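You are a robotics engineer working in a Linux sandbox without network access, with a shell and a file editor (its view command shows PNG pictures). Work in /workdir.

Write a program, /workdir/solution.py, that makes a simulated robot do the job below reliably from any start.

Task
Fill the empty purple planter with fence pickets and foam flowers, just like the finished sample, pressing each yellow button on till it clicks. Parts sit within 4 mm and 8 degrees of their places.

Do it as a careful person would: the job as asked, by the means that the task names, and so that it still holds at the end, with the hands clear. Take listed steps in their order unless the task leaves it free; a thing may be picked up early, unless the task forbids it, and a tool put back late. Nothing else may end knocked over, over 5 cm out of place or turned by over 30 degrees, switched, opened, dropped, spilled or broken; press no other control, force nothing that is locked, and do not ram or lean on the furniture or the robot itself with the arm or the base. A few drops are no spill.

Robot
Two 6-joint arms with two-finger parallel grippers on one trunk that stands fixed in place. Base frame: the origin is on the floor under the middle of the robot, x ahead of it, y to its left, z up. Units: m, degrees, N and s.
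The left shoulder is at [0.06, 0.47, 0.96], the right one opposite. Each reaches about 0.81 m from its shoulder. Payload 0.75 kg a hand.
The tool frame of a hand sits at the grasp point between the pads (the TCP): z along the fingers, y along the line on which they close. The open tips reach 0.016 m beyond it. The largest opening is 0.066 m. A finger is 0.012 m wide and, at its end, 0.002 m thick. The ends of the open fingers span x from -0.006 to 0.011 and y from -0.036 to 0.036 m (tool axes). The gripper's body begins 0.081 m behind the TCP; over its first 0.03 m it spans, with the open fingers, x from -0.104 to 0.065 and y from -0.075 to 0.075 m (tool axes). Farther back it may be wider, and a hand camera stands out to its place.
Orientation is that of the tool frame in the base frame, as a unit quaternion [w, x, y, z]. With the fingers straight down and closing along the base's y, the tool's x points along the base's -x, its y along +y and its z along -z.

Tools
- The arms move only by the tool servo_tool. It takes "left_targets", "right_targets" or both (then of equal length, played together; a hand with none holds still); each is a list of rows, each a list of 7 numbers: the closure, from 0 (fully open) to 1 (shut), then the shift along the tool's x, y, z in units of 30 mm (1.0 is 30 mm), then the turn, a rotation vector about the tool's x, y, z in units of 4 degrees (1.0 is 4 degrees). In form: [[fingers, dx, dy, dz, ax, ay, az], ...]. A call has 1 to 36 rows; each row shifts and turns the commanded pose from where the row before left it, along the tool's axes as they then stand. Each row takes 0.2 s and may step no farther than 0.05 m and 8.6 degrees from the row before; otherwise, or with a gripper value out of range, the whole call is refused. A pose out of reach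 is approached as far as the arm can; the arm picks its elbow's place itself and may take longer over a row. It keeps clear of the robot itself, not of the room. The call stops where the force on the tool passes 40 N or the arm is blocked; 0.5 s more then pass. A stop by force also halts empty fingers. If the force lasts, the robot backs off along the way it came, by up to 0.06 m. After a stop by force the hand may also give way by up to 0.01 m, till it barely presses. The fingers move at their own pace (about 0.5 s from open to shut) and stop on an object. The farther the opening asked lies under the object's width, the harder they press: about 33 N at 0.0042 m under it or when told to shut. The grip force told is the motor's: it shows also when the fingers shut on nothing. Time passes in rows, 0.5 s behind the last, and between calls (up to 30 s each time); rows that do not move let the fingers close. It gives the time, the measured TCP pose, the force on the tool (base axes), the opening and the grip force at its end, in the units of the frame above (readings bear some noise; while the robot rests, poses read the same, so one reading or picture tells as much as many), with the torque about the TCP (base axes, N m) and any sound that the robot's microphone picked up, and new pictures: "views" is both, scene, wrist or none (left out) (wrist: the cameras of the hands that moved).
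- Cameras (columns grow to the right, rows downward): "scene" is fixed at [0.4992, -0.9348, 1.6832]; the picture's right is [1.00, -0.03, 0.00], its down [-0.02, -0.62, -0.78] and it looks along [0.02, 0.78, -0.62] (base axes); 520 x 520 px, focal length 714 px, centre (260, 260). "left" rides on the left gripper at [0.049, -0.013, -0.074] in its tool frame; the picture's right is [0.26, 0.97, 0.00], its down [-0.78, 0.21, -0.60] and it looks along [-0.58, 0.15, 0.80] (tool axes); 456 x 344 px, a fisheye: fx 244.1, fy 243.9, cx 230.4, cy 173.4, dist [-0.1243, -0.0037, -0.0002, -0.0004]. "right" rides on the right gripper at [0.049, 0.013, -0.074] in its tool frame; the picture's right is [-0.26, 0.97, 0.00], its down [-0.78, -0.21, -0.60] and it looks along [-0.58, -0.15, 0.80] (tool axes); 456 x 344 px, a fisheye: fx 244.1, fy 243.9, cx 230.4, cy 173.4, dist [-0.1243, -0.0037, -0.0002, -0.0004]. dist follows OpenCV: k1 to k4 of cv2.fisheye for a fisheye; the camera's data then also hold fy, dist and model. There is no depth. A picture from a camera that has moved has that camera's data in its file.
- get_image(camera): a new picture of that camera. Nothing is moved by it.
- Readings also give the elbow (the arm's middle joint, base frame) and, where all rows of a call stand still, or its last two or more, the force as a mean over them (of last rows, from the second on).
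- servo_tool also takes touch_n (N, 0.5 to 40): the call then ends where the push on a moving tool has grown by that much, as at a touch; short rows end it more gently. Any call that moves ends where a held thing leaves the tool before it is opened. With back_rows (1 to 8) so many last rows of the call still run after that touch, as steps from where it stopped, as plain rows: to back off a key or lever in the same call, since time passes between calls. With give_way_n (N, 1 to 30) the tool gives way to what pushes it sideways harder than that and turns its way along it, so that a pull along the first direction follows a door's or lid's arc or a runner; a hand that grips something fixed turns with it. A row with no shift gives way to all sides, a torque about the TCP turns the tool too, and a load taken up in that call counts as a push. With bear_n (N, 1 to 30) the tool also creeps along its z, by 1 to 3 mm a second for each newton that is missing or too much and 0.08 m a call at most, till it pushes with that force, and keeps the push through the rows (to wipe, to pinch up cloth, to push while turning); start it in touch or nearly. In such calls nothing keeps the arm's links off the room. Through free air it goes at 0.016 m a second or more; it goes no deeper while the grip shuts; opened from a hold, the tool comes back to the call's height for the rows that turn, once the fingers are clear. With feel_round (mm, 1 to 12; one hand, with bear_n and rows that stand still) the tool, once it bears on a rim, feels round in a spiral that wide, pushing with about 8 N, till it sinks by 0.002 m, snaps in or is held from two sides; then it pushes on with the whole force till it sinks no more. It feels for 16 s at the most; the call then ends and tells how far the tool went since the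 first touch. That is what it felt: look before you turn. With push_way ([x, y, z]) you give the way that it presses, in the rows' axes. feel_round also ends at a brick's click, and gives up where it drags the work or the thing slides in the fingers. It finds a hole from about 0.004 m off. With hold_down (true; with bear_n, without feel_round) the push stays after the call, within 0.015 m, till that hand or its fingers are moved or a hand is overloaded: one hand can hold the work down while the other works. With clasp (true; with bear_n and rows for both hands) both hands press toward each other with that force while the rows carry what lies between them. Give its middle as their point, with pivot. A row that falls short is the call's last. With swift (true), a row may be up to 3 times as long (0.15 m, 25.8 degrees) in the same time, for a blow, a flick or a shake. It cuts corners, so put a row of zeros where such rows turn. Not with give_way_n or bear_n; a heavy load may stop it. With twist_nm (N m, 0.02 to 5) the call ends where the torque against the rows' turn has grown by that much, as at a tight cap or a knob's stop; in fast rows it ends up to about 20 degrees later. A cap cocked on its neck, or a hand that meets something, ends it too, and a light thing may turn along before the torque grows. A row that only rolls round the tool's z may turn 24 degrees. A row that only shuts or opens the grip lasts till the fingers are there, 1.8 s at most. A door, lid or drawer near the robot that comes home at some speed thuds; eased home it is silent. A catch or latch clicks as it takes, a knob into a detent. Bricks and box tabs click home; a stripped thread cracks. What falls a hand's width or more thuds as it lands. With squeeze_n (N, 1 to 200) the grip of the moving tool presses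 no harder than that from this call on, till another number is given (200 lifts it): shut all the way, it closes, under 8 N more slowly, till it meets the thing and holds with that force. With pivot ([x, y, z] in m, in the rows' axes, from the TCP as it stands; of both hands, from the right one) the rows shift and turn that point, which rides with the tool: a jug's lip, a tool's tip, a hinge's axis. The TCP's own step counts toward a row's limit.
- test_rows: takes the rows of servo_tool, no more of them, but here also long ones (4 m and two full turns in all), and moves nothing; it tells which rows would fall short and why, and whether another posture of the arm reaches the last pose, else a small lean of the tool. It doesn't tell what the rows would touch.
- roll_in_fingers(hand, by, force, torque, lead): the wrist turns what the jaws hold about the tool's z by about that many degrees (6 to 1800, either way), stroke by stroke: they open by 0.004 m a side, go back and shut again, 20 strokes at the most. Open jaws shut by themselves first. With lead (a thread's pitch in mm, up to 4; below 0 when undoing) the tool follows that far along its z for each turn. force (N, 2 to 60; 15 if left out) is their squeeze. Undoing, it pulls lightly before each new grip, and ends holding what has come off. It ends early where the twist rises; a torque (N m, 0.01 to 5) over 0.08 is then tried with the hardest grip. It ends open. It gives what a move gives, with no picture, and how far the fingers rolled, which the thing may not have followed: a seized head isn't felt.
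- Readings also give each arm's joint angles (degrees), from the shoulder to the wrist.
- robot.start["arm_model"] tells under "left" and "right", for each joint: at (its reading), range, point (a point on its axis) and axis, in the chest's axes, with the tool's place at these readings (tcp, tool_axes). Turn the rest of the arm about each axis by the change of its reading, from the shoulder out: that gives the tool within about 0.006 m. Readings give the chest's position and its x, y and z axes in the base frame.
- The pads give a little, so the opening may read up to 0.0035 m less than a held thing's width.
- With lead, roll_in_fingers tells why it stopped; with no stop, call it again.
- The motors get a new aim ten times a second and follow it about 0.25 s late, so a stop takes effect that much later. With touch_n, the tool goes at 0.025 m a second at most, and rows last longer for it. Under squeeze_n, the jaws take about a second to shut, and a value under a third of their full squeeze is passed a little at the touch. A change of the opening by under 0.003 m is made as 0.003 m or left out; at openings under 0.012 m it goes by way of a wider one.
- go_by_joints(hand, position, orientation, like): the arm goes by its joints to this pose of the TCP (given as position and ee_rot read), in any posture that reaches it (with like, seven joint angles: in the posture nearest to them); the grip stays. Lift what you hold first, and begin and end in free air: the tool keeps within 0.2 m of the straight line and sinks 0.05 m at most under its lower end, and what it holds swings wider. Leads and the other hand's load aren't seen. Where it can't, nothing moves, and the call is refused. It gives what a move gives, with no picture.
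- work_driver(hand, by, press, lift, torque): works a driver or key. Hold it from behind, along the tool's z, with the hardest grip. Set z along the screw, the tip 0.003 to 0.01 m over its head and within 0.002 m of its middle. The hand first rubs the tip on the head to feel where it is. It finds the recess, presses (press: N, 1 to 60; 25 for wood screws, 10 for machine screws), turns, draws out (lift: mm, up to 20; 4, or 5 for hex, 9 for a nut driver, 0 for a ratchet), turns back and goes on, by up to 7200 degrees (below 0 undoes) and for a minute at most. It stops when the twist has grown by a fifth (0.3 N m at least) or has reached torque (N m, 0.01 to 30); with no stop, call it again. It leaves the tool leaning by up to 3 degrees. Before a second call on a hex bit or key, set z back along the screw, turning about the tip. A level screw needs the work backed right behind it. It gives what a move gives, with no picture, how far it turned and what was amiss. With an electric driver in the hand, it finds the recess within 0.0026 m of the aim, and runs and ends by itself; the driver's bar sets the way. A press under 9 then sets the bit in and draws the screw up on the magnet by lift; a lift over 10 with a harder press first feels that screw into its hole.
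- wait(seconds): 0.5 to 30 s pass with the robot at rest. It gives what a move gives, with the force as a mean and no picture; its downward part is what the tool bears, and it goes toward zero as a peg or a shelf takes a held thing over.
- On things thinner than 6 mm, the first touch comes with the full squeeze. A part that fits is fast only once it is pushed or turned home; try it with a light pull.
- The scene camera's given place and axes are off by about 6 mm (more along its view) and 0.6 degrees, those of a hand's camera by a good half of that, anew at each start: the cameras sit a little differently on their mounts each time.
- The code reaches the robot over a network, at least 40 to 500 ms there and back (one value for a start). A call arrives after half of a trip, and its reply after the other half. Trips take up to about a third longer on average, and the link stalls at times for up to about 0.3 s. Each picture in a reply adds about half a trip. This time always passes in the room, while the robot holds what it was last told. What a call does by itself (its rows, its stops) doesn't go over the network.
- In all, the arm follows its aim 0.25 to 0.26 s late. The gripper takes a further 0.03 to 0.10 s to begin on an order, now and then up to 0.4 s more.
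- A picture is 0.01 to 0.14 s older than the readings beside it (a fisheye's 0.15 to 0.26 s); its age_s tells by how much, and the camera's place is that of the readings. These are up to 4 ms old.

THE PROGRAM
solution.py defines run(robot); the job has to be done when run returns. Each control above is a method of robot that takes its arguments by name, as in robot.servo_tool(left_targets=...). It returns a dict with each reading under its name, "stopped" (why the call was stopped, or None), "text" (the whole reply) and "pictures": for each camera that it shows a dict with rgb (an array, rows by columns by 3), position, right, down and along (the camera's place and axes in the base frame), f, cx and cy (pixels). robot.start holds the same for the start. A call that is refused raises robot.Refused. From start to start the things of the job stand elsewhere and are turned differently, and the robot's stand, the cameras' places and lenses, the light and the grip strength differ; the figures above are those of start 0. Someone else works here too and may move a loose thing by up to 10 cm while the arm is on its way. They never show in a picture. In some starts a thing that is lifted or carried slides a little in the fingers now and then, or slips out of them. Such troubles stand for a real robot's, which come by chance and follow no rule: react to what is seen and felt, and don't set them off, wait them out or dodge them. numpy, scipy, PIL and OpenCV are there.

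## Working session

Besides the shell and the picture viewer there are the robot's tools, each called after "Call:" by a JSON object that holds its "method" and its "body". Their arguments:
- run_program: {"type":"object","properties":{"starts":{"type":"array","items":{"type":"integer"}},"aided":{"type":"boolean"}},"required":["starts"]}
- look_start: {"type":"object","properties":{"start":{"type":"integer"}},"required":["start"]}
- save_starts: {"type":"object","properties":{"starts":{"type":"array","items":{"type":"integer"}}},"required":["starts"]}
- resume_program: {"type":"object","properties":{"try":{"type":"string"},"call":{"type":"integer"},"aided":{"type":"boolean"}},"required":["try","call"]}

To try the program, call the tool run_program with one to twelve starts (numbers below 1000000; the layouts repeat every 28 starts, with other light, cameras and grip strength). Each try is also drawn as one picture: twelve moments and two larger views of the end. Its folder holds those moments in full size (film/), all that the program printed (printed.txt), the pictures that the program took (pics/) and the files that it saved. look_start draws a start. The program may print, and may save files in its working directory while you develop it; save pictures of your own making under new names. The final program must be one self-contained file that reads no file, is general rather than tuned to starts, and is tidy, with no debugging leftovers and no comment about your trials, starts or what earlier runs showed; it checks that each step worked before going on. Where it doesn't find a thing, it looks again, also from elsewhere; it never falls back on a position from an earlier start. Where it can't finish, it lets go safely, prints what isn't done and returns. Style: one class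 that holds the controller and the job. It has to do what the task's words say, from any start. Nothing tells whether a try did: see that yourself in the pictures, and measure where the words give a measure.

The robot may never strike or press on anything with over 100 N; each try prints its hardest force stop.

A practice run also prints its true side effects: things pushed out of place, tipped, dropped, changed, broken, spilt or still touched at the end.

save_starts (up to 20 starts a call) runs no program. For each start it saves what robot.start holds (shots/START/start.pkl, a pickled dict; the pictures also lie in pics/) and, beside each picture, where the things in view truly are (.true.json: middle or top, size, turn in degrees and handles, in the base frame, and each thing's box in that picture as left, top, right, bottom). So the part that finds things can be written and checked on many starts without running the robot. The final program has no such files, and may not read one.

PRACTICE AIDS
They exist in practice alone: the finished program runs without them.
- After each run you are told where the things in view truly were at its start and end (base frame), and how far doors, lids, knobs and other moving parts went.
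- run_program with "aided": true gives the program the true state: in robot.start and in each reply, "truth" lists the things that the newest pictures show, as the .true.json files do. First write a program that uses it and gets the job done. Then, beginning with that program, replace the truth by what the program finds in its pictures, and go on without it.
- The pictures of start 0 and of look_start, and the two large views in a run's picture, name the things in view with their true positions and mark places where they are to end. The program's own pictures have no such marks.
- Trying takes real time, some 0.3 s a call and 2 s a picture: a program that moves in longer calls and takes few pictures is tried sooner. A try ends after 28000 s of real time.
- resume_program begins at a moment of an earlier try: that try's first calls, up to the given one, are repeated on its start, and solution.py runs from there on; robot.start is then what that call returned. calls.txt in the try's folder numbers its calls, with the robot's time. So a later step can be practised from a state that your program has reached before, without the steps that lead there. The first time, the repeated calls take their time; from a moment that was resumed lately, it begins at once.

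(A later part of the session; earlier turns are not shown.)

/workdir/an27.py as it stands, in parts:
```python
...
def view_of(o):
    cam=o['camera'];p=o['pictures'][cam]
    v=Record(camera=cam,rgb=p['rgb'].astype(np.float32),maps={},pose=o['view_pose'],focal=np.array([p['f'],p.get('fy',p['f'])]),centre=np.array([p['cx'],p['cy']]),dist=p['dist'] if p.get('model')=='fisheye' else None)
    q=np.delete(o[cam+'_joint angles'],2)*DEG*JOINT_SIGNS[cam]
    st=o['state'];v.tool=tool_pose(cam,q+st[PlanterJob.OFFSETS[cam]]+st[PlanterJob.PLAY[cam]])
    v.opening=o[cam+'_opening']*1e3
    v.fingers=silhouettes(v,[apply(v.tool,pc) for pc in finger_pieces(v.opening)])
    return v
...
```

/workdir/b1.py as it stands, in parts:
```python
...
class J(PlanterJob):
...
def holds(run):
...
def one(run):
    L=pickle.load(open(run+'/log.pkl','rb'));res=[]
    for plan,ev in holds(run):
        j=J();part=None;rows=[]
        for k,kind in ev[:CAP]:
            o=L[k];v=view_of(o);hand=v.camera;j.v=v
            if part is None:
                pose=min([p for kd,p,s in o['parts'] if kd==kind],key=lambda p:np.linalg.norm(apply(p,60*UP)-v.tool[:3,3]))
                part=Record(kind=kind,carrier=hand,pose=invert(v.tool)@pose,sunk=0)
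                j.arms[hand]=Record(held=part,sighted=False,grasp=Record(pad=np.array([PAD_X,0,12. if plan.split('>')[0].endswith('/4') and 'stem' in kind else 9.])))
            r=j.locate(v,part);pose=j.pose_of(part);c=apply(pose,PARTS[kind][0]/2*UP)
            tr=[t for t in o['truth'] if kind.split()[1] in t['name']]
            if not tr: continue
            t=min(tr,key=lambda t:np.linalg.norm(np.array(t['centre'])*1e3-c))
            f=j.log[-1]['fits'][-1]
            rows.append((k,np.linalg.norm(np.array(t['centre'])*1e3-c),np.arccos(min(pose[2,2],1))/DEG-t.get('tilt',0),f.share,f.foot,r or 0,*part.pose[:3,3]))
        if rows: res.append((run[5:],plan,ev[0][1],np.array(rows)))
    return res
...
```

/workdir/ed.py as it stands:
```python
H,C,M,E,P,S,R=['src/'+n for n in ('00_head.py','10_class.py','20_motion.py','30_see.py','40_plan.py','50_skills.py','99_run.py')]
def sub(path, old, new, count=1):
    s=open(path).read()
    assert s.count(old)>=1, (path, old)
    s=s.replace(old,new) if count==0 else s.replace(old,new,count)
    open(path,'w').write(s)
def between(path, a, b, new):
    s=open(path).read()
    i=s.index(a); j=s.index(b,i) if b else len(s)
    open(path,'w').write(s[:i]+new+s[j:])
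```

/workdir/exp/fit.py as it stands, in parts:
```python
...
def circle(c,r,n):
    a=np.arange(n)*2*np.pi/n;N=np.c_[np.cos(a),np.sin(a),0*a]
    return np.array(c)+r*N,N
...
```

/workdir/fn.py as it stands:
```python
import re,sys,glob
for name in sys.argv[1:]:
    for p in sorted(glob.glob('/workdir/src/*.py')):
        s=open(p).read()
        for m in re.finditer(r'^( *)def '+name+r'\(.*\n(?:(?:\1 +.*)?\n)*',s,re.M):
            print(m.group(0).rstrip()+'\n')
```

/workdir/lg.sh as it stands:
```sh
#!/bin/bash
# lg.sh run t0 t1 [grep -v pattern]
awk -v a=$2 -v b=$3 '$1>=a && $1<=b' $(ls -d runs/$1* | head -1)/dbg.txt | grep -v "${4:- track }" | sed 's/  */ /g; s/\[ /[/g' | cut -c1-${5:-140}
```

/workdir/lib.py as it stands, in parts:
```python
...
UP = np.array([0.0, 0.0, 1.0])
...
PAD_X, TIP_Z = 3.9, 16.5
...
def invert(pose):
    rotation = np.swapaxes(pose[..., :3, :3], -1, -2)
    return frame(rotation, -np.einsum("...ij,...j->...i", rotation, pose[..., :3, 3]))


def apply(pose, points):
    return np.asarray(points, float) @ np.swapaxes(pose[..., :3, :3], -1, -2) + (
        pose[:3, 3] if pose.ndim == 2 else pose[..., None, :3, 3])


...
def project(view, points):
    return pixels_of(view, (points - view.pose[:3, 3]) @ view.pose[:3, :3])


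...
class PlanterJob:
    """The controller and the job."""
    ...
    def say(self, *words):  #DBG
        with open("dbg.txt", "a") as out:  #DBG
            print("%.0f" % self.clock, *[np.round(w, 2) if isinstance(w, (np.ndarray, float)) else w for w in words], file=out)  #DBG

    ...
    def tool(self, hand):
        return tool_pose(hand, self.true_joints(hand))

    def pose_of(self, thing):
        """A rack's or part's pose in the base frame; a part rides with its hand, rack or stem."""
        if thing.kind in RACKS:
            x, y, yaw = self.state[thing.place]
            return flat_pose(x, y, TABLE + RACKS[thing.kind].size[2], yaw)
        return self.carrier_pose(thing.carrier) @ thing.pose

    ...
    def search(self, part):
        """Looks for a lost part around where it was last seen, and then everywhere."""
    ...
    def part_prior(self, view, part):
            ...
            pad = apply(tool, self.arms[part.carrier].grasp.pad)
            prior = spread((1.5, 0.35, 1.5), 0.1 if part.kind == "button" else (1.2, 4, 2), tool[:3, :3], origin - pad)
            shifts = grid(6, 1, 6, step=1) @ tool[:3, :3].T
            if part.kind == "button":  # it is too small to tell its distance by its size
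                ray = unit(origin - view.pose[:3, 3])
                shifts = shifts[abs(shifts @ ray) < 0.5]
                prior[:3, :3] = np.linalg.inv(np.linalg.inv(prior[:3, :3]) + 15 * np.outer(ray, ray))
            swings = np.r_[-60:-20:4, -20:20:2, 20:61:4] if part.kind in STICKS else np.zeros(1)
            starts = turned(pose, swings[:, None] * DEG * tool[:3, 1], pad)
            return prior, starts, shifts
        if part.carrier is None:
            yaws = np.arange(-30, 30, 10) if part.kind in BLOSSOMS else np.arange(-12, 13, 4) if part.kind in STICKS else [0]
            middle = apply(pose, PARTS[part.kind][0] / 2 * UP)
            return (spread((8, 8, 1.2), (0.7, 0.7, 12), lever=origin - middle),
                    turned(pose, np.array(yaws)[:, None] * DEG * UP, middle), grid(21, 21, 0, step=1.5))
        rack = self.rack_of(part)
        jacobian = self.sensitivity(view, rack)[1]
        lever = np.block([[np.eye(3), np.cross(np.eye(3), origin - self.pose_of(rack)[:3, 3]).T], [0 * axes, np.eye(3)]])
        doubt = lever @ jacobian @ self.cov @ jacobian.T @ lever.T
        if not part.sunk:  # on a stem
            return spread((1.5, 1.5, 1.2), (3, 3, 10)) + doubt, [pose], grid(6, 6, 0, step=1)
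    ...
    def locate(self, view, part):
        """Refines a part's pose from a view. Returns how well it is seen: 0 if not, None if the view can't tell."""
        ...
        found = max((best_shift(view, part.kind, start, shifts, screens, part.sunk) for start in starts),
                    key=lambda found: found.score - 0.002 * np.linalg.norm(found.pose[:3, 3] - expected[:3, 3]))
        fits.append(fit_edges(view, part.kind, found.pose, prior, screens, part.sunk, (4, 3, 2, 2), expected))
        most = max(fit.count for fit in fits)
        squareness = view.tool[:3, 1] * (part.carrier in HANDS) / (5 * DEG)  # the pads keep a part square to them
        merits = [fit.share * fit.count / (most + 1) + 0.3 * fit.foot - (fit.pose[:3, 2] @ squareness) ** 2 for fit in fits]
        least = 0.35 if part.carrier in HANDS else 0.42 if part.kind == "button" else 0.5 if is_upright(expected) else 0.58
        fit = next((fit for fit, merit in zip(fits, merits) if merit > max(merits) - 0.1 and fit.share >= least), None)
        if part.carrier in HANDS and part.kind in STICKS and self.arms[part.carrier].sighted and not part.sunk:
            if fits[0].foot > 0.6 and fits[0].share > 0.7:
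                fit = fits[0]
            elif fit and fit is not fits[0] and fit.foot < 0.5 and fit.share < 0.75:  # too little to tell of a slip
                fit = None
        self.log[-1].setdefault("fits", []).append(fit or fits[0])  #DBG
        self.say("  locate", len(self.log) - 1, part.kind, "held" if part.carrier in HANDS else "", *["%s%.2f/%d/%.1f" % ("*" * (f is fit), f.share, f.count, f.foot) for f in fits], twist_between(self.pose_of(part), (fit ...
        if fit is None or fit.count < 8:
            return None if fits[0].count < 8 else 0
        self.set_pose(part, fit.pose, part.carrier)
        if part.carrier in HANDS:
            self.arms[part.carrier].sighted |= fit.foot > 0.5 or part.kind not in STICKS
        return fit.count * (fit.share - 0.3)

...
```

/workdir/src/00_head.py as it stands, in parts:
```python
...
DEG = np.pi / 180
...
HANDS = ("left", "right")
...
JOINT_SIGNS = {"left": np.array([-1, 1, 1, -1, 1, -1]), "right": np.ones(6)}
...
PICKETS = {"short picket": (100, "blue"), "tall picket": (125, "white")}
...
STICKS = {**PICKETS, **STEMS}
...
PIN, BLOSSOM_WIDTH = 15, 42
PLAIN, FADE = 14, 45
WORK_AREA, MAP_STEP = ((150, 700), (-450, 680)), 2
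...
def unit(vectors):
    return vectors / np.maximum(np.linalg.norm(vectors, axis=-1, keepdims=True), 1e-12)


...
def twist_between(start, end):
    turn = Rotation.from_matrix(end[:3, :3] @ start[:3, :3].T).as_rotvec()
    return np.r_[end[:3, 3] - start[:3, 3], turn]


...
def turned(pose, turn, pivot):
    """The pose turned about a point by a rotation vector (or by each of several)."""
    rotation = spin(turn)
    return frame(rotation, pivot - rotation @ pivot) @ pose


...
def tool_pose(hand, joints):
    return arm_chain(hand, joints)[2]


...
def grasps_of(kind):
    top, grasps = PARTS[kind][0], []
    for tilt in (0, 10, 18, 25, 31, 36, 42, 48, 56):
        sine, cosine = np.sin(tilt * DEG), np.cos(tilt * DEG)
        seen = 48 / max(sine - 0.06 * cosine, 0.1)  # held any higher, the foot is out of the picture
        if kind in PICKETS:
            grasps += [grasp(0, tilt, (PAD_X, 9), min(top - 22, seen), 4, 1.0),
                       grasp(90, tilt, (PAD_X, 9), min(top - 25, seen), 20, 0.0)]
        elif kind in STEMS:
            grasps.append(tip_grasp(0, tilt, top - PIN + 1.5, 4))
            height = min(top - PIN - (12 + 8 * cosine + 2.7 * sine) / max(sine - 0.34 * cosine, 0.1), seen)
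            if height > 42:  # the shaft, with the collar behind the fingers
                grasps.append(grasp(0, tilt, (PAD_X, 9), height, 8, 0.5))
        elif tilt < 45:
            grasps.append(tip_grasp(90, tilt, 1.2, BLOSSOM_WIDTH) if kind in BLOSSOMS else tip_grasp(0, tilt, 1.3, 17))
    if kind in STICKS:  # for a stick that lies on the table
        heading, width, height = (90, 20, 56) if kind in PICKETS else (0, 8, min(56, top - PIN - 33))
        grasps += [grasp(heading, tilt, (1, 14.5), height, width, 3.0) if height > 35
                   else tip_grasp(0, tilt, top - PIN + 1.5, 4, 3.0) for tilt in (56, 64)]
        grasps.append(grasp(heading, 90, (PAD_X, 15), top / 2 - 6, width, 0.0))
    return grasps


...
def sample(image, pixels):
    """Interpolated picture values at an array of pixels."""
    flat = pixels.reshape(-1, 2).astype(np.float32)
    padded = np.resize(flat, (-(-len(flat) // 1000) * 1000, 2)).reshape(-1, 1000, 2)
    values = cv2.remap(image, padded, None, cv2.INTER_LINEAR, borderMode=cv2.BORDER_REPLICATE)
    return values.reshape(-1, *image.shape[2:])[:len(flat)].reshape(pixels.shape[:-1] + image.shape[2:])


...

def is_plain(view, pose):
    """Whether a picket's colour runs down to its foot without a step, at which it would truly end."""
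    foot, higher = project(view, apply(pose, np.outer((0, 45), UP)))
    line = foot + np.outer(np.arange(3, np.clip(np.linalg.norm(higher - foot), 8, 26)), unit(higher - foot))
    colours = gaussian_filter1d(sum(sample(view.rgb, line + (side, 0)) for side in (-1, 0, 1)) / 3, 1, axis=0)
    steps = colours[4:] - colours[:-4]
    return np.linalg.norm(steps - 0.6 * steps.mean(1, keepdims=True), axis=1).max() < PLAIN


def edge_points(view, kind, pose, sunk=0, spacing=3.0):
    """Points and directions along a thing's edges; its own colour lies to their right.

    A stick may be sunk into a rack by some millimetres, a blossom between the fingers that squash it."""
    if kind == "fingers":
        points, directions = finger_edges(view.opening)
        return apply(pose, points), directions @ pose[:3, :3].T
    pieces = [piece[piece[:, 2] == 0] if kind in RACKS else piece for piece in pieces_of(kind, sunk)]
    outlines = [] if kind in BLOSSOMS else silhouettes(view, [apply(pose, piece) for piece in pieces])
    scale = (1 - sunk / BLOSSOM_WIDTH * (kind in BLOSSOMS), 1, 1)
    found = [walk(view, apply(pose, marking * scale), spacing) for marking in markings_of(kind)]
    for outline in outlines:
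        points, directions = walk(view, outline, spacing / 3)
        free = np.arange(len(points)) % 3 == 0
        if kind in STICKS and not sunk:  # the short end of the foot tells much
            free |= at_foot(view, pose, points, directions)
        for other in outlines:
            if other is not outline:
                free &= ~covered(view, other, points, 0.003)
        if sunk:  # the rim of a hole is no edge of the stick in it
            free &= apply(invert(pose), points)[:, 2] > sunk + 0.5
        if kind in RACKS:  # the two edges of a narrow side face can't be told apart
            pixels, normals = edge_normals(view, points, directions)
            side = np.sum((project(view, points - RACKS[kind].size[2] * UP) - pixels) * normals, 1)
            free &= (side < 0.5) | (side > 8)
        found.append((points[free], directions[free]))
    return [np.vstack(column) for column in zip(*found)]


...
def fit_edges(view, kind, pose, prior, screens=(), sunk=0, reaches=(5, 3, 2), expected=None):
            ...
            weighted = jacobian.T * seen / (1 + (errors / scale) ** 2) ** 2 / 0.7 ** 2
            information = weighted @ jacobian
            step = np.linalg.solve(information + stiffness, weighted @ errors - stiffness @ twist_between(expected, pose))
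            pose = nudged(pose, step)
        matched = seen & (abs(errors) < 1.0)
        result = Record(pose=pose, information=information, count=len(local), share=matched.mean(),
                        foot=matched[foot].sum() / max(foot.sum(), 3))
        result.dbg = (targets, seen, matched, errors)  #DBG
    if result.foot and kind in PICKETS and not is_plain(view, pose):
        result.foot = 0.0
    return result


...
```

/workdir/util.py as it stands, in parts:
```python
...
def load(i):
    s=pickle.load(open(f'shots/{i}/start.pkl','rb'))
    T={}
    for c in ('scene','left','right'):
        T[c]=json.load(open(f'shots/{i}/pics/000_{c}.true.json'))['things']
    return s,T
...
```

```bash
cd /workdir && cat > b3.py <<'E'
from b1 import *
import lib
run='runs/'+sys.argv[1];ks=list(map(int,sys.argv[2].split(',')))
L=pickle.load(open(run+'/log.pkl','rb'));ims=[]
allf=[];orig=lib.fit_edges
def spy(*a,**k):
    f=orig(*a,**k);allf.append(f);return f
lib.fit_edges=spy
for plan,ev in holds(run):
    if ks[0] not in [k for k,_ in ev]: continue
    j=J();part=None
    for k,kind in ev:
        if k>max(ks): break
        o=L[k];v=view_of(o);hand=v.camera;j.v=v
        if part is None:
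            pose=min([p for kd,p,s in o['parts'] if kd==kind],key=lambda p:np.linalg.norm(apply(p,60*UP)-v.tool[:3,3]))
            part=Record(kind=kind,carrier=hand,pose=invert(v.tool)@pose,sunk=0)
            j.arms[hand]=Record(held=part,sighted=False,grasp=Record(pad=np.array([PAD_X,0,9.])))
        allf.clear();e=j.pose_of(part);j.locate(v,part);PlanterJob.say(j,k,*j.out[-1][4:])
        if k not in ks: continue
        px=project(v,e[:3,3][None])[0].astype(int);x0=int(np.clip(px[0]-40,0,376));y0=int(np.clip(px[1]-35,0,250))
        for f in (allf[1],allf[2]):
            im=cv2.resize((255*(v.rgb[y0:y0+130,x0:x0+80,::-1]/255.)**.8).astype(np.uint8),None,fx=3,fy=3,interpolation=cv2.INTER_CUBIC)
            for p,s,kk in zip(*f.dbg[:3]):
                q=(p+.5-(x0,y0))*3;cv2.circle(im,(int(q[0]),int(q[1])),1,(0,255,0) if kk else (0,0,255) if s else (255,0,255),-1)
            cv2.putText(im,str(k),(2,12),0,.45,(0,255,255));ims.append(im)
cv2.imwrite('v/a.png',np.hstack(ims))
E
python3 b3.py 028_start205 141,143,145; python3 -c "
from b1 import *
" ; python3 - <<'E'
import pickle
log=pickle.load(open('/workdir/runs/028_start205/log.pkl','rb'))
for i in (141,143,145): print([(t['centre'],t['yaw'],t.get('tilt')) for t in log[i]['truth'] if 'short fence' in t['name'] and t['centre'][2]>.84])
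E
```

```text
141 *0.49/93/0.0 0.48/93/0.0 0.45/96/0.0 [ 0.11  0.28 -0.01  0.81 -0.21  0.8 ]
143 0.35/85/0.0 0.41/88/0.1 *0.72/92/0.0 [-2.15 23.53  1.44 12.73  2.19  2.67]
145 *0.48/90/0.0 0.52/89/0.0 0.50/90/0.0 [ 0.59 -0.62 -0.34 -0.61 -0.37 -0.01]
[([0.443, -0.106, 0.858], -79.0, 5)]
[([0.425, 0.331, 0.971], -87.0, 1)]
[([0.43, 0.21, 0.87], -92.0, 5)]
```

View /workdir/v/a.png

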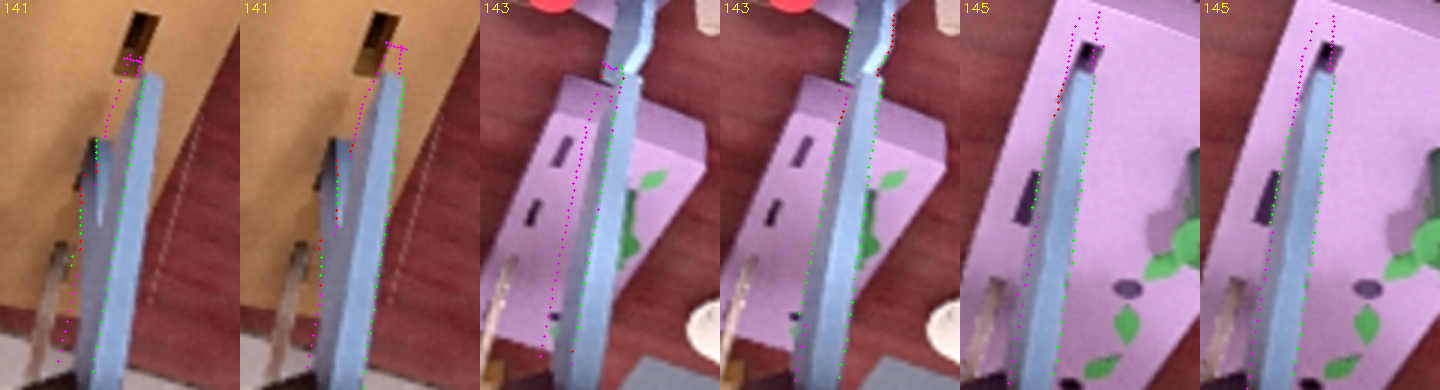

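```bash
cd /workdir && python3 - <<'E'
from ed import *
sub(S,'''            starts = turned(pose, swings[:, None] * DEG * tool[:3, 1], pad)
''','''            starts = turned(pose, swings[:, None] * DEG * tool[:3, 1], pad)
            if part.kind in STICKS and not self.arms[part.carrier].sighted:  # nor need it be quite square to them
                side = np.cross(axes[:, 2], tool[:3, 1])
                starts = [*starts, *(turned(start, lean * DEG * side, pad) for start in starts[16:25] for lean in (-2, 2))]
''')
sub(S,'''        if part.carrier in HANDS and part.kind in STICKS and self.arms[part.carrier].sighted and not part.sunk:
            if fits[0].foot > 0.6 and fits[0].share > 0.7:
                fit = fits[0]
            elif fit and fit is not fits[0] and fit.foot < 0.5 and fit.share < 0.75:  # too little to tell of a slip
                fit = None
''','''        if fit and part.carrier in HANDS and part.kind in STICKS and not part.sunk:
            sighted = self.arms[part.carrier].sighted
            if sighted and fits[0].foot > 0.6 and fits[0].share > 0.7:
                fit = fits[0]
            elif fit.foot < 0.5 and fit.share < 0.75 and np.linalg.norm(fit.pose[:3, 3] - expected[:3, 3]) > (1 if sighted else 5):
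                fit = None  # too little to tell of a slip
''')
sub(H,"min(top - 22, seen), 4, 1.0)","min(top - 22, seen), 4, 9.0)")
E
python3 b3.py 028_start203 200,202,204,206; python3 b1.py 027 028; cat t3.py | head -30
```

```text
200 *0.83/171/1.0 0.82/170/1.0 0.85/169/1.0 [-2.23 -1.2  -0.12 -0.9   1.21  0.19]
202 *0.77/172/0.9 0.88/170/0.9 0.89/169/0.9 [ 0.66 -0.01  0.04 -0.02 -0.38 -0.02]
204 0.68/169/0.9 *0.90/171/1.0 0.90/173/1.0 [-4.15  1.48  0.7   0.87  2.73  2.64]
206 0.71/172/0.0 *0.89/166/0.9 0.66/176/0.0 [ 4.03 -1.09 -0.72 -0.94 -3.26 -0.61]
short picket /4 holds 9 n 41 share 0.83 foot 0.89 nofoot 0.00 unseen 0 | tilt rms 1.5 >3: 4 | jumps>1: 5 >3: 0
short picket /20 holds 29 n 136 share 0.80 foot 0.85 nofoot 0.02 unseen 0 | tilt rms 1.3 >3: 4 | jumps>1: 32 >3: 8
tall picket /4 holds 14 n 70 share 0.72 foot 0.73 nofoot 0.17 unseen 6 | tilt rms 1.5 >3: 1 | jumps>1: 10 >3: 3
tall picket /20 holds 24 n 105 share 0.77 foot 0.78 nofoot 0.12 unseen 4 | tilt rms 1.3 >3: 1 | jumps>1: 29 >3: 4
stem /4 holds 19 n 82 share 0.80 foot 0.93 nofoot 0.02 unseen 0 | tilt rms 1.3 >3: 1 | jumps>1: 9 >3: 0
stem /8 holds 16 n 72 share 0.78 foot 0.94 nofoot 0.00 unseen 1 | tilt rms 1.0 >3: 0 | jumps>1: 9 >3: 0
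027_start14 spi-67:L56/20 189:+1/0.9/0.9 191:+0/0.8/0.9 193:+1/0.8/0.9 195:-0/0.8/0.9 213:+1/0.8/0.8 232:-0/0.8/0.8!
027_start14 tpi-22:L56/20 343:+3/0.8/1.0 345:-3/0.9/0.9 349:-1/0.9/0.9 351:-2/0.9/0.9 368:-3/0.9/0.9
027_start6 tpi-22:R42/20>h-67 414:+2/0.4/0.1 416:-1/0.8/0.9! 418:+0/0.8/0.9 420:+1/0.8/0.9
027_start6 spi+67:L56/20 562:+1/0.8/1.0 564:-1/0.8/0.9 568:+1/0.8/0.9! 570:-2/0.9/0.8
027_start8 spi-67:R48/20>p+67 159:-2/0.8/0.9 161:-1/0.9/0.9 163:-0/0.9/0.9 165:-1/0.9/0.9 187:-4/0.8/0.9
027_start8 tpi+22:R36/4 514:+0/0.7/0.8 516:+1/0.5/0.0 518:-1/0.4/0.0 520:+0/0.5/0.0 537:-0/0.6/0.0 554:-1/0.7/0.0 563:+9/0.7/0.6!
028_start14 spi-67:L64/20 206:-0/0.8/0.9 208:+0/0.9/0.9 212:+1/0.8/0.9! 214:-0/0.8/0.9 235:+0/0.7/0.7 254:-1/0.7/0.6 269:-1/0.7/0.7
028_start197 tpi+22:R10/20 220:+1/0.9/0.9 222:-0/0.9/1.0 224:+1/0.9/0.8! 226:+1/0.8/0.8
028_start203 tpi-22:R42/20>p+67 200:-1/0.8/1.0 202:-0/0.8/0.9 204:+2/0.9/1.0! 206:+0/0.9/0.9! 220:+0/0.8/0.6
028_start203 spi+67:R42/20 4790:+1/0.9/0.9 4792:+0/0.8/0.9 4796:+1/0.7/0.5 4798:-1/0.8/0.6 4815:+4/0.8/0.5! 4842:-1/0.8/0.6! 4856:+8/0.6/0.6!
028_start203 spi+67:R36/20 5578:+0/0.7/0.9 5580:+1/0.8/0.9 5582:+0/0.7/0.7 5584:+0/0.7/0.5 5596:+3/0.7/0.5! 5613:+2/0.7/0.6! 5631:-1/0.7/0.5
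028_start205 sst+55:L25/4 92:-2/0.8/1.0 94:-3/0.9/1.0 96:-1/0.7/1.0 98:-3/0.7/1.0 100:-3/0.8/1.0
028_start205 spi+67:L36/4 141:+3/0.7/1.0 143:+2/0.9/1.0 145:-4/0.8/1.0 147:-4/0.9/1.0 166:-4/0.8/1.0
028_start8 tpi-22:R31/4>p+67 269:+1/0.4/1.0 271:+1/0.7/0.8 273:-1/0.7/0.7 275:-0/0.7/0.5 295:+0/0.7/0.8 306:-1/0.6/0.5 322:-2/0.7/1.0!
028_start8 tpi+22:R36/4 482:+1/0.7/1.0 484:+1/0.7/0.0 486:-1/0.3/0.2 488:+1/0.5/0.8! 507:-1/0.3/0.3 522:-1/0.3/0.0 544:-1/0.4/0.5
from dev import *
def truth_job(i):
    s,T=util.load(i);j=job_at(s);th=T['scene'] if isinstance(T['scene'],list) else T['scene']['things']
    D={}
    for c in T:
        for t in (T[c] if isinstance(T[c],list) else T[c]['things']): D[(t['name'],tuple(t['centre']))]=t
    th=list(D.values());by=lambda n:[t for t in th if t['name']==n]
    med=by('medium flower stem')[0]
    for name,key in(('planter','doll planter'),('holder','stick holder'),('sample','sample planter')):
        if by(key): t=by(key)[0];st=t['centre'][0]*1e3,t['centre'][1]*1e3,t['yaw']*DEG
        elif name=='holder': a=med['yaw']*DEG;st=(*(np.array(med['centre'][:2])*1e3+about(2,a)[:2,1]*22),a)
        else: st=(420,400,-90*DEG)
        j.racks[name]=Record(name=name,kind='holder' if name=='holder' else 'planter',place=j.PLACE[name]);j.state[j.PLACE[name]]=st
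    H=j.racks['holder'];j.parts=[]
    def add(kind,spot,sample=False): j.parts.append(Record(kind=kind,carrier=spot.carrier,pose=spot.pose,sunk=spot.sunk,x=spot.x,sample=sample,failures=[],searches=0,last_seen=None))
    for x,k in zip(SLOT_X,('tall','short','short','tall')): add(k+' picket',j.station(H,x));j.parts[-1].pose=j.parts[-1].pose@frame(about(0,4*DEG))
    for x,k in zip(HOLE_X,('short','medium','tall')): add(k+' stem',j.station(H,x))
    for t,k in zip(by('foam blossom'),('pink','orange','red')): add(k+' blossom',Record(carrier=None,x=None,sunk=0,pose=flat_pose(t['centre'][0]*1e3,t['centre'][1]*1e3,TABLE,t['yaw']*DEG)))
    for t in by('flower button'): add('button',Record(carrier=None,x=None,sunk=0,pose=flat_pose(t['centre'][0]*1e3,t['centre'][1]*1e3,TABLE,0)))
    G=[j.goal(k+' picket',x) for x,k in zip(SLOT_X,('short','tall','tall','short'))]
    for x,k,c in zip(HOLE_X,('medium','tall','short'),('pink','orange','red')):
        G.append(j.goal(k+' stem',x));G.append(j.goal(c+' blossom',x,k+' stem',0,G[-1]));G.append(j.goal('button',x,k+' stem',0,G[-1]))
    for g in G: g.tries=0;add(g.kind,Record(carrier=j.racks['sample'],x=g.x,sunk=g.sunk,pose=g.pose),True)
    j.goals=G
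    j.area=cv2.convexHull(np.float32([j.pose_of(p)[:2,3] for p in j.parts]))
    return j
def short(m):
    g=m.grasp;t=np.arccos(-g.pose[2,2])/DEG
    return '%s%s%s:%s%d/%d%s=%.0f'%(m.part.kind[0],m.part.kind.split()[-1][:2],'%+d'%m.goal.x,m.hand[0].upper(),t+.5,g.width,'' if m.spot is m.goal else '>'+(m.spot.carrier.name[0]+'%+d'%m.spot.x if m.spot.carrier else 'T'),m.cost)
if __name__=='__main__':
```

```bash
cd /workdir && python3 - <<'E'
from ed import *
between(H,'def is_plain(','def edge_points(','''def is_plain(view, foot, higher):
    """Whether a picket's colour runs down to the pixel of its foot without a step, at which it would truly end."""
    line = foot + np.outer(np.arange(2.5, np.clip(np.linalg.norm(higher - foot), 8, 26)), unit(higher - foot))
    colours = sum(sample(view.rgb, line + (side, 0)) for side in (-1, 0, 1)) / 3
    steps = (colours[4:] + colours[3:-1] - colours[1:-3] - colours[:-4]) / 2
    return np.linalg.norm(steps - 0.6 * steps.mean(1, keepdims=True), axis=1).max() < PLAIN


''')
sub(H,'''    if result.foot and kind in PICKETS and not is_plain(view, pose):
        result.foot = 0.0
''','''        if result.foot and kind in PICKETS:
            result.foot *= is_plain(view, pixels[foot].mean(0), project(view, apply(pose, 45 * UP)))
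''')
sub(H,'PLAIN, FADE = 14, 45','PLAIN, FADE = 17, 45')
E
python3 b3.py 028_start203 200,202,204,206; python3 b1.py 027 028 | head -6; python3 t3.py b 2>&1 | cut -c1-330 | grep -o "^[0-9]* \|[st]pi[+-][0-9]*:[LR][0-9]*/4[^ ]*" | tr '\n' ' '
```

```text
200 *0.83/171/1.0 0.82/170/1.0 0.85/169/1.0 [-2.23 -1.2  -0.12 -0.9   1.21  0.19]
202 *0.77/172/0.9 0.88/170/0.9 0.89/169/0.9 [ 0.66 -0.01  0.04 -0.02 -0.38 -0.02]
204 *0.68/169/0.9 0.90/171/0.0 0.90/173/0.0 [ 0.67  0.15  0.12  0.09 -0.39 -0.07]
206 *0.74/172/0.8 0.88/168/0.9 0.68/177/0.0 [-0.89  0.34 -0.12  0.22  0.69 -0.02]
short picket /4 holds 9 n 41 share 0.83 foot 0.89 nofoot 0.00 unseen 0 | tilt rms 1.5 >3: 4 | jumps>1: 5 >3: 0
short picket /20 holds 29 n 136 share 0.80 foot 0.85 nofoot 0.02 unseen 0 | tilt rms 1.3 >3: 4 | jumps>1: 32 >3: 8
tall picket /4 holds 14 n 70 share 0.72 foot 0.67 nofoot 0.26 unseen 5 | tilt rms 1.6 >3: 1 | jumps>1: 9 >3: 2
tall picket /20 holds 24 n 105 share 0.76 foot 0.75 nofoot 0.15 unseen 4 | tilt rms 1.3 >3: 1 | jumps>1: 27 >3: 2
stem /4 holds 19 n 82 share 0.80 foot 0.93 nofoot 0.02 unseen 0 | tilt rms 1.3 >3: 1 | jumps>1: 9 >3: 0
stem /8 holds 16 n 72 share 0.78 foot 0.94 nofoot 0.00 unseen 1 | tilt rms 1.0 >3: 0 | jumps>1: 9 >3: 0
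0  1  2  3  4  5  6  7  8  9  10  11  12  13  14  15  16  17  18  19  20  21  22  23  24  25  26  27  
```

```bash
cd /workdir && python3 - <<'E'
from ed import *
sub(S,'''            sighted = self.arms[part.carrier].sighted
            if sighted and fits[0].foot > 0.6 and fits[0].share > 0.7:
                fit = fits[0]
            elif fit.foot < 0.5 and fit.share < 0.75 and np.linalg.norm(fit.pose[:3, 3] - expected[:3, 3]) > (1 if sighted else 5):
                fit = None  # too little to tell of a slip
''','''            slip = np.linalg.norm(fit.pose[:3, 3] - expected[:3, 3]) > (1 if self.arms[part.carrier].sighted else 5)
            fit = None if slip and fit.foot < 0.5 and fit.share < 0.75 else fit  # too little to go by
''')
import glob,re,numpy as np
rows=[]
for r in sorted(glob.glob('runs/02[78]_start*/dbg.txt')):
    L=open(r).read().split('\n')
    for n,l in enumerate(L):
        if ' still ' in l and 'locate' in L[n-1]:
            m=re.search(r'\*([\d.]+)/',L[n-1]);tw=np.array(L[n-1].split('[')[-1].strip(']').split(),float)
            if m and np.linalg.norm(tw[:3])>5: print(r[5:-8],L[n-1].split()[0],' '.join(L[n-1].split()[3:9]),np.round(tw[:3]),l.split()[2:],L[n+1].split()[2])
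E
```

```text
027_start14 303 short stem held 0.57/49/0.0 *0.91/43/0.0 0.93/44/0.0 [ 7. -0. -0.] ['-0.79', '5.67'] True
027_start14 916 tall stem held 0.58/91/0.0 *0.97/88/0.0 0.97/88/0.0 [6. 1. 1.] ['0.66', '4.33'] True
027_start14 993 short picket held 0.68/84/0.0 *0.86/80/0.0 0.84/81/0.0 [ 7. -1. -1.] ['-0.91', '4.8'] True
027_start6 136 short stem held 0.54/54/0.0 *0.67/52/0.0 0.72/50/0.0 [ 5.  0. -0.] ['-0.44', '4.0'] True
027_start6 317 tall stem held 0.44/122/0.0 *0.73/120/0.0 0.71/118/0.0 [9. 2. 1.] ['0.71', '5.76'] True
027_start8 136 medium stem held 0.47/77/0.0 *0.64/73/0.0 0.64/73/0.0 [3. 6. 2.] ['0.77', '7.38'] True
027_start8 217 tall stem held 0.49/103/0.0 *0.67/98/0.0 0.68/97/0.0 [10.  3.  1.] ['-0.15', '7.26'] True
028_start14 459 short picket held 0.71/101/0.0 *0.93/99/0.0 0.93/99/0.0 [5. 2. 1.] ['0.63', '3.23'] True
028_start197 164 tall picket held 0.74/72/0.0 *0.90/67/0.0 0.85/67/0.0 [ 2.  5. -1.] ['-1.04', '2.7'] True
028_start199 344 tall stem held 0.58/98/0.0 *0.81/95/0.0 0.81/93/0.0 [6. 5. 1.] ['0.38', '5.78'] True
028_start199 628 short picket held 0.53/60/0.0 *0.66/59/0.0 0.46/61/0.0 [ 7. -1. -1.] ['-0.76', '4.21'] True
028_start201 1242 short stem held 0.57/49/0.0 *0.89/45/0.0 0.89/45/0.0 [5. 3. 0.] ['-0.11', '4.48'] True
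028_start201 1320 medium stem held 0.45/101/0.0 *0.56/105/0.0 0.56/105/0.0 [6. 5. 2.] ['0.98', '9.61'] True
028_start203 305 tall picket held 0.60/137/0.0 *0.79/129/0.0 0.78/129/0.0 [13. -3. -1.] ['-0.3', '7.92'] True
028_start205 510 medium stem held 0.36/67/0.0 *0.56/61/0.0 0.60/60/0.0 [ 8.  6. -0.] ['-0.51', '6.4'] True
028_start8 144 medium stem held 0.35/78/0.0 *0.72/69/0.0 0.72/69/0.0 [4. 5. 2.] ['1.16', '6.27'] True
```

```bash
cd /workdir && ./lg.sh 028_start14 1280 1322 "track|spin" 140 | tail -22;  ./lg.sh 027_start14 1280 1315 "track|spin" 140 | tail -14; python3 - <<'E'
import pickle
for r,a,b in (('028_start14',1296,1322),):
  log=pickle.load(open('/workdir/runs/%s/log.pkl'%r,'rb'))
  for i,o in enumerate(log):
    if a<o['t']<b and 'truth' in o:
        print(i,round(o['t'],1),round(o['left_opening']*1e3,1),o['left_finger_force'],o['left_force'],[(t['centre'],t.get('tilt')) for t in o['truth'] if 'button' in t['name'] and abs(t['centre'][1]-o['left_position'][1])<.03 and abs(t['centre'][2]-o['left_position'][2])<.03],[round(x*1e3) for x in o['left_position']])
E
```

```text
1298 track 824 left holder True 0.99 107 1.33 [0.16 0.56 0.18 0.01 -0.06 -0.16]
1298 locate 824 button held 0.30/30/0.0 *0.41/27/0.0 0.41/27/0.0 [-0.03 -0.66 0.68 -0. 0. -0. ]
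1298 spin 1 1.39
1304 track 826 left planter None 0.95 20 [0. 0. 0. 0. 0. 0.]
1304 track 826 left holder True 1.0 50 0.82 [-0.23 0.57 -0.68 -0.13 0.09 -0.05]
1304 locate 826 button held *0.78/27/1.0 0.66/29/1.0 0.66/29/1.0 [-0.05 0.11 -0.17 -0. 0. -0. ]
1309 track 828 left planter True 0.94 48 0.51 [-0.3 0.64 0.18 0.18 -0.03 0.09]
1309 track 828 left holder None 1.0 6 [0. 0. 0. 0. 0. 0.]
1309 track 828 left sample None 1.0 11 [0. 0. 0. 0. 0. 0.]
1309 spin 1 1.39
1309 spin 1 1.39
1313 track 830 left planter None 0.92 26 [0. 0. 0. 0. 0. 0.]
1313 track 830 left holder True 1.0 40 0.65 [-0.02 -0.07 -0.21 -0.32 -0.04 0.14]
1313 locate 830 button held *0.79/29/1.0 0.83/29/1.0 0.83/29/1.0 [-0.05 0.11 -0.18 0. 0. -0. ]
1313 locate 830 orange blossom *0.89/96/0.0 0.89/96/0.0 [0.07 0.18 0.42 0.25 1.37 -0.11]
1313 pin 0.67 24 [0.71 0.05 0.04] [5.5 -2.2 0.44]
1316 track 832 left planter None 1.0 27 [0. 0. 0. 0. 0. 0.]
1316 track 832 left holder None 1.0 37 [0. 0. 0. 0. 0. 0.]
1316 locate 832 button held *0.63/30/0.8 0.69/29/0.8 0.69/29/0.8 [-0.06 0.15 -0.25 0. 0. -0. ]
1319 >> stopped in row 1 (left hand): the held thing left the tool; the commanded pose is now the measured one
1319 LOST button
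1319 SETBACK the button is not where it should be
1300 opening 15.6
1301 locate 807 button held 0.69/32/0.9 *0.85/33/1.0 0.85/33/1.0 [-1.13 0.45 0.86 -0.01 0. 0. ]
1301 spin 1 1.39
1307 track 809 left planter None 1.0 12 [0. 0. 0. 0. 0. 0.]
1307 track 809 left holder True 1.0 52 0.77 [-0.5 0.61 -0.48 -0.16 0.02 -0.22]
1307 locate 809 button held *0.72/32/1.0 0.78/32/1.0 0.78/32/1.0 [-0.01 0.02 -0.04 -0. -0. -0. ]
1311 track 811 left planter True 0.96 49 0.3 [-0.09 0.6 -0.08 -0. -0.15 -0.02]
1311 track 811 left holder None 1.0 7 [0. 0. 0. 0. 0. 0.]
1311 track 811 left sample None 1.0 13 [0. 0. 0. 0. 0. 0.]
1311 spin 1 1.39
1311 spin 1 1.39
1313 >> heard: thud stopped in row 1 (left hand): the held thing left the tool; the commanded pose is now the measured one
1313 LOST button
1313 SETBACK the button is not where it should be
822 1296.6 15.9 33.3 [-8.0, 14.3, 1.2] [([0.427, -0.126, 0.767], 0)] [425, -120, 786]
823 1298.5 15.9 33.2 [-2.2, 2.1, -8.3] [([0.425, -0.126, 0.79], 0)] [423, -120, 810]
824 1298.5 15.9 33.2 [-2.2, 2.1, -8.3] [([0.425, -0.126, 0.791], 0)] [423, -120, 810]
825 1304.4 15.9 33.0 [16.6, -7.1, -2.1] [([0.504, 0.175, 0.924], 2)] [504, 183, 944]
826 1304.4 15.9 33.0 [16.6, -7.1, -2.1] [([0.504, 0.175, 0.924], 2)] [504, 183, 944]
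827 1308.7 15.9 32.7 [-21.4, 14.2, -11.0] [([0.49, 0.191, 1.011], 35)] [492, 189, 1028]
828 1308.7 15.9 32.7 [-21.4, 14.2, -11.0] [([0.49, 0.191, 1.011], 35)] [492, 189, 1028]
829 1313.2 15.9 33.0 [2.5, -1.7, 5.7] [([0.5, 0.176, 0.918], 1)] [500, 184, 937]
830 1313.2 15.9 33.0 [2.5, -1.7, 5.7] [([0.5, 0.176, 0.918], 1)] [500, 184, 937]
831 1316.5 15.9 33.1 [2.7, -1.4, 5.7] [([0.507, 0.174, 0.907], 1)] [508, 182, 927]
832 1316.5 15.9 33.1 [2.7, -1.4, 5.7] [([0.507, 0.174, 0.907], 1)] [508, 182, 927]
833 1318.9 0.0 23.2 [-0.6, 0.2, 0.7] [([0.497, 0.163, 0.893], 31)] [504, 184, 916]
```

```bash
cd /workdir && cat > an31.py <<'E'
"""slides of held things by truth"""
from dev import *
for run in sorted(sum([glob.glob('runs/%s*'%a) for a in sys.argv[1:]],[])):
    if not os.path.exists(run+'/log.pkl'): continue
    L=pickle.load(open(run+'/log.pkl','rb'));out=[];carry=0
    probes=[float(l.split()[0]) for l in open(run+'/dbg.txt') if ' probe ' in l or 'contact' in l]
    prev=None
    for i,o in enumerate(L):
        if 'truth' not in o or 'state' not in o: continue
        hs=[h for h in HANDS if o[h+'_finger_force']>3 and o[h+'_opening']>.0015]
        if not hs: prev=None;continue
        h=hs[0];q=np.delete(o[h+'_joint angles'],2)*DEG*JOINT_SIGNS[h];T=tool_pose(h,q+L[-1]['state'][PlanterJob.OFFSETS[h]])
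        c=[t for t in o['truth'] if any(w in t['name'] for w in('fence','stem','blossom','button')) and 'sample' not in t['name']]
        if not c: continue
        pad=apply(T,np.array([0,0,25.]))
        if prev is None: t=min(c,key=lambda t:np.linalg.norm(np.array(t['centre'])*1e3-pad))
        else:
            c=[t for t in c if t['name']==prev[3]]
            if not c: continue
            t=min(c,key=lambda t:np.linalg.norm(np.array(t['centre'])*1e3-apply(T,prev[1])))
        d=apply(invert(T),np.array(t['centre'])*1e3)
        if prev is not None:
            carry+=o['t']-prev[2];tw=twist_between(prev[0],T)
            big=np.linalg.norm(tw[3:])/DEG*0.2+np.linalg.norm(tw[:3])*0.01
            if 3+big<np.linalg.norm(d-prev[1])<30 and not any(abs(p-o['t'])<3.5 for p in probes): out.append('%d t%.0f %s %s'%(i,o['t'],t['name'].split()[-1],np.round(d-prev[1]).astype(int)))
        prev=(T,d,o['t'],t['name'])
    print(run[5:],'carry %.0f'%carry,'|'.join(out[:8]))
E
python3 an31.py 021 027 028
```

```text
021_start12 carry 410 
021_start21 carry 722 
021_start4 carry 399 
021_start8 carry 870 789 t1227 picket [ 9  1 -7]
027_start14 carry 668 
027_start15 carry 471 
027_start6 carry 539 
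027_start8 carry 1790 
028_start14 carry 700 
028_start197 carry 398 
028_start198 carry 374 
028_start199 carry 411 
028_start201 carry 1285 92 t164 picket [14 -3 10]|93 t166 picket [21  0 17]
028_start203 carry 4351 
028_start205 carry 260 
028_start8 carry 1809 
```

```bash
cd /workdir && sed -i 's/if 3+big<np/if 1.9+big<np/' an31.py && python3 an31.py 021 027 028 | cut -c1-260; ./lg.sh 021_start21 925 937 "track|spin" 140 | tail -8
```

```text
021_start12 carry 410 
021_start21 carry 722 
021_start4 carry 399 
021_start8 carry 870 188 t284 picket [-1  0 -2]|789 t1227 picket [ 9  1 -7]
027_start14 carry 668 
027_start15 carry 471 
027_start6 carry 539 349 t546 blossom [-1 -1 -2]
027_start8 carry 1790 
028_start14 carry 700 
028_start197 carry 398 
028_start198 carry 374 
028_start199 carry 411 
028_start201 carry 1285 92 t164 picket [14 -3 10]|93 t166 picket [21  0 17]|131 t222 picket [0 0 3]|1491 t1700 blossom [-2 -2 -2]
028_start203 carry 4351 
028_start205 carry 260 
028_start8 carry 1809 592 t763 picket [2 1 2]|806 t961 picket [-1  0 -2]
934 at grasp [0.17 -0.3 1.92]
936 >> stopped in row 3 (left hand): the held thing left the tool; the commanded pose is now the measured one
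936 opening 0.0
937 track 696 left planter False 0.59 85 [0. 0. 0. 0. 0. 0.]
937 track 696 left holder None 1.0 12 [0. 0. 0. 0. 0. 0.]
937 locate 696 button held 0.04/24/0.0 0.04/25/0.0 0.11/36/0.0 [0.27 -0.46 0.25 -0. -0. 0. ]
937 LOST button
937 SETBACK the button is not where it should be
```

```bash
cd /workdir && python3 fn.py search find_on_table tour plan_view sightings lying_pose spins_of evidence && sed -n '/def route/,$p' src/40_plan.py
```

```text
    def search(self, part):
        """Looks for a lost part around where it was last seen, and then everywhere."""
        if part.searches == 0 and part.last_seen is not None:
            point, hand = part.last_seen * (1, 1, 0) + TABLE * UP, HANDS[int(part.last_seen[1] < 0)]
            views = [self.look_at(hand, point + (x, y, 0), turn) for x, y, turn in ((0, 40, 35), (0, -40, -35), (-60, 0, 0))]
        else:
            views = self.tour([], (0, 35, -35)[part.searches % 3])
            self.ghosts = self.ghosts if part.searches < 2 else []
        part.searches += 1
        spots = self.find_on_table(views, part.kind, 3)
        spots += [goal for goal in self.goals if goal.kind == part.kind and goal.part is None
                  and (goal.below.part if goal.below else self.is_free(goal))]
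        spots += [spot for spot in self.relay_spots(part.kind) if spot.carrier is not None and self.is_free(spot)]
        best = 0
        for spot in spots:
            trial = Record(**{**vars(spot), "kind": part.kind})
            score = sum(self.locate(view, trial) or 0 for view in views)
            way = 0 if part.last_seen is None else np.linalg.norm((self.pose_of(trial)[:3, 3] - part.last_seen)[:2])
            self.say("search", part.kind, self.pose_of(trial)[:3, 3], score, way)  #DBG
            if score > 9 and score * np.exp(-way / 250) > best:
                best, found, pose = score * np.exp(-way / 250), spot, self.pose_of(trial)
        if best:
            self.book(part, found, pose)
            part.searches = 0
            if part.kind == "button" and found.carrier is not None:  # it has only fallen onto the pin
                found.part = None

    def find_on_table(self, views, kind, count, least=0.3):
        """Spots at which parts of a kind lie that are not yet accounted for, the likeliest first."""
        for view in views:
            self.place_camera(view)
        screens = [self.screens(view, racks=True) for view in views]
        spots = []
        for x, y, yaw, score in sightings(views, screens, kind, least):
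            self.say("table", kind, x, y, score)  #DBG
            outside = 0 if self.area is None else -cv2.pointPolygonTest(self.area, (x, y), True)
            way = min(np.linalg.norm(shoulder[:2] - (x, y)) for shoulder in SHOULDERS.values())
            if score < least + np.clip(outside - 20, 0, 55) / 110 or way > 725:  # the clutter beyond may look alike
                continue
            if any(ghost == kind and np.linalg.norm(place - (x, y)) < 14 for ghost, place in self.ghosts):
                continue
            yaws = np.arange(0, 60, 10) * DEG if kind in BLOSSOMS else (yaw, yaw + np.pi) if kind in STICKS else (0,)
            pose = max((lying_pose(kind, x, y, yaw) for yaw in yaws), key=lambda pose: self.evidence(views, kind, pose))
            spots.append(Record(carrier=None, x=None, pose=pose, sunk=0))
            if len(spots) == count:
                break
        return spots

    def tour(self, views, shift=0):
        """Adds views of the whole work area from both hands and from the fixed camera."""
        stops = {"right": ((-160, 0), (60, 20), (-40, -35)), "left": ((80, 0), (130, 40), (330, 0), (450, -30))}
        for hand in ("right", "left"):
            for y, turn in stops[hand]:
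                views.append(self.look_at(hand, np.array([400.0 + shift, y + shift, TABLE + 30]), turn + shift))
                self.calibrate_mount(views[-1])
                self.discover("planter", views, views[-1:])
        self.travel("left", PARKING["left"])
        views.append(self.picture("scene"))
        return views

def plan_view(views, screens, colour, height):
    """Points that cover the work area at a height, and how much of a colour the views show there."""
    x, y = np.meshgrid(np.arange(*WORK_AREA[0], MAP_STEP), np.arange(*WORK_AREA[1], MAP_STEP), indexing="ij")
    points = np.c_[x.ravel(), y.ravel(), np.full(x.size, height)]
    total, weights = np.zeros(x.size, np.float32), np.zeros(x.size, np.float32)
    for view, outlines in zip(views, screens):
        pixels, blocked = project(view, points), np.zeros(view.rgb.shape[:2], np.float32)
        for outline in outlines:
            cv2.fillPoly(blocked, [np.int32(project(view, walk(view, outline, 4)[0]))], 1)
        rays = view.pose[:3, 3] - points
        distances = np.linalg.norm(rays, axis=1)
        weight = np.minimum(view.focal[0] / distances * (np.maximum(rays[:, 2], 0) / distances) ** 1.5, 1) ** 2
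        weight *= in_picture(view, pixels) * (1 - sample(blocked, pixels))
        total += weight * sample(colour_map(view, colour), pixels)
        weights += weight
    return points, (total / (weights + 0.005)).reshape(x.shape)

def sightings(views, screens, kind, least):
    """Yields x, y, yaw and score of patches that have a thing's colour and outline, the best first."""
    if kind in RACKS:
        length, width, height = RACKS[kind].size
        core, margin, strictness = (length / 2 - 8, width / 2 - 8, 5), 11, 0.7
    elif kind in STICKS:
        height, radius = 4, 7 if kind in PICKETS else 3
        core, margin, strictness = (PARTS[kind][0] / 2 - radius - 3, 0, radius), 6.5, 1.5
    else:
        height, core, margin, strictness = 7, (0, 0, 17 if kind in BLOSSOMS else 6), 9, 1.5
    points, image = plan_view(views, screens, colour_of(kind), TABLE + height)
    half = (np.hypot(*core[:2]) + core[2] + margin + 8) // MAP_STEP
    offsets = np.meshgrid(*[np.arange(-half, half + 1) * MAP_STEP] * 2, indexing="ij")
    yaws, responses = np.arange(0, np.pi, 6 * DEG if core[0] else np.pi), []
    for yaw in yaws:
        along, across = abs(np.tensordot(about(2, -yaw)[:2, :2], offsets, 1))
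        distance = np.hypot(np.maximum(along - core[0], 0), np.maximum(across - core[1], 0)) - core[2]
        inside, around = distance <= 0, (distance > margin) & (distance < margin + 6)
        responses.append(cv2.filter2D(image, -1, np.float32(inside / inside.sum() - strictness * around / around.sum())))
    scores, yaws = np.max(responses, 0).ravel(), yaws[np.argmax(responses, 0)].ravel()
    while scores.max() > least:
        best = np.argmax(scores)
        yield *points[best, :2], yaws[best], scores[best]
        scores[np.linalg.norm(points - points[best], axis=1) < max(16, 0.8 * core[0] + 1.5 * core[2])] = -1

def lying_pose(kind, x, y, yaw):
    """The pose of a part on the table; a stick lies with its middle there and its top toward yaw."""
    if kind not in STICKS:
        return flat_pose(x, y, TABLE, yaw)
    length = PARTS[kind][0]
    rise, height = (4 / (length - PIN), 4) if kind in STEMS else (0, 2)
    rotation = about(2, yaw + np.pi / 2) @ about(0, np.pi / 2 - rise)
    return frame(rotation, np.array([x, y, TABLE + height]) - rotation[:, 2] * (length / 2, length / 2, 0))

def spins_of(kind):
    """The turns about its own axis after which a part looks the same."""
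    count = 2 if kind in PICKETS else 6 if kind in BLOSSOMS else 24
    return frame(about(2, np.arange(count) * 2 * np.pi / count))

    def evidence(self, views, kind, pose, sunk=0):
        """How much of the outline of a part at about that pose these views bear out."""
        total = 0.0
        for view in views:
            found = best_shift(view, kind, pose, grid(3, 3, 0, step=1.5), view.fingers, sunk)
            total += (found.score - 0.25) * found.weight
        return total

    def route(self, part, goal, present, search):
        """The cheapest way to a goal, by way of relay spots if need be: its cost and its first move."""
        def costs(spot, placing):
            key = (id(spot), part.kind, placing and bool(spot.sunk))
            if key not in search.ratings:
                search.ratings[key] = self.rate_spot(part.kind, spot, search.obstacles, grasps_of(part.kind), placing)
            return self.spot_costs(search.ratings[key], present)

        def taken(spot):
            return spot.x is not None and any(thing.carrier is spot.carrier and thing.x == spot.x and thing.kind in STICKS
                                              for thing, here in zip(search.obstacles.things, present) if here)

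        if part.kind in STICKS and taken(goal):
            return np.inf, None
        spots = [part, goal]
        for extra in ("stations", "table"):
            picks = np.array([costs(spot, False) for spot in spots])
            for side, option in part.failures:
                picks[:, side, option] += 3
            places = np.array([costs(spot, True) for spot in spots[1:]])
            moves = picks.min(3)[:, None] + places.min(3)[None]
            risks = [10 if spot.sunk or part.kind not in STICKS else 22 for spot in spots[1:]]
            legs = moves.min((2, 3)) + risks
            onward = np.r_[0, np.full(len(spots) - 2, np.inf)]
            for _ in range(3):
                onward = np.minimum(onward, (legs[1:] + onward).min(1))
            first = np.argmin(legs[0] + onward)
            total = legs[0, first] + onward[first]
            if total < 24 + 26 * (len(spots) > 2) or len(spots) > 2 and extra == "table":
                break
            if part.kind not in search.relays:
                search.relays[part.kind] = self.relay_spots(part.kind)
            spots = spots[:2] + [spot for spot in search.relays[part.kind] if not taken(spot)]
        side, option = np.unravel_index(np.argmin(moves[0, first]), moves.shape[2:])
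        turn = np.argmin(picks[0, side, option])
        return total, Record(part=part, goal=goal, spot=spots[1 + first], hand=HANDS[side], grasp=grasps_of(part.kind)[option],
                             spin=spins_of(part.kind)[turn], choice=(side, option), cost=total)

    def plan(self):
        """Orders the open goals so that the hands have room, pickets first if possible; a list of moves."""
        obstacles = self.obstacles()
        search = Record(obstacles=obstacles, ratings={}, relays={})
        column = {id(thing): index for index, thing in enumerate(obstacles.things)}
        spare = [part for part in self.spare_parts() if id(part) in column]
        goals = [goal for goal in self.goals if goal.part is None and goal.tries < 8]
        beam = [(0.0, np.array([not hasattr(thing, "below") for thing in obstacles.things]), [])]
        while True:
            longer = {}
            for cost, present, moves in beam:
                ready = [goal for goal in goals if not present[column[id(goal)]]
                         and (goal.below is None or goal.below.part or present[column[id(goal.below)]])]
                fence_open = any(goal.kind in PICKETS for goal in ready)
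                for goal, part in product(ready, spare):
                    if part.kind != goal.kind or not present[column[id(part)]]:
                        continue
                    after = present.copy()
                    after[column[id(part)]] = False
                    step, move = self.route(part, goal, after, search)
                    after[column[id(goal)]] = True
                    total = cost + step + 4 * (fence_open and goal.kind not in PICKETS)
                    if total < longer.get(after.tobytes(), (np.inf,))[0]:
                        longer[after.tobytes()] = (total, after, moves + [move])
            if not longer:
                return min(beam, key=lambda entry: entry[0])[2]
            # Keep the cheapest way to each set of filled goals.
            filled = [column[id(goal)] for goal in goals]
            best = {entry[1][filled].tobytes(): entry for entry in sorted(longer.values(), key=lambda entry: -entry[0])}
            beam = list(best.values())

    def spare_parts(self):
        return [part for part in self.parts if not part.sample and not any(goal.part is part for goal in self.goals)]
```

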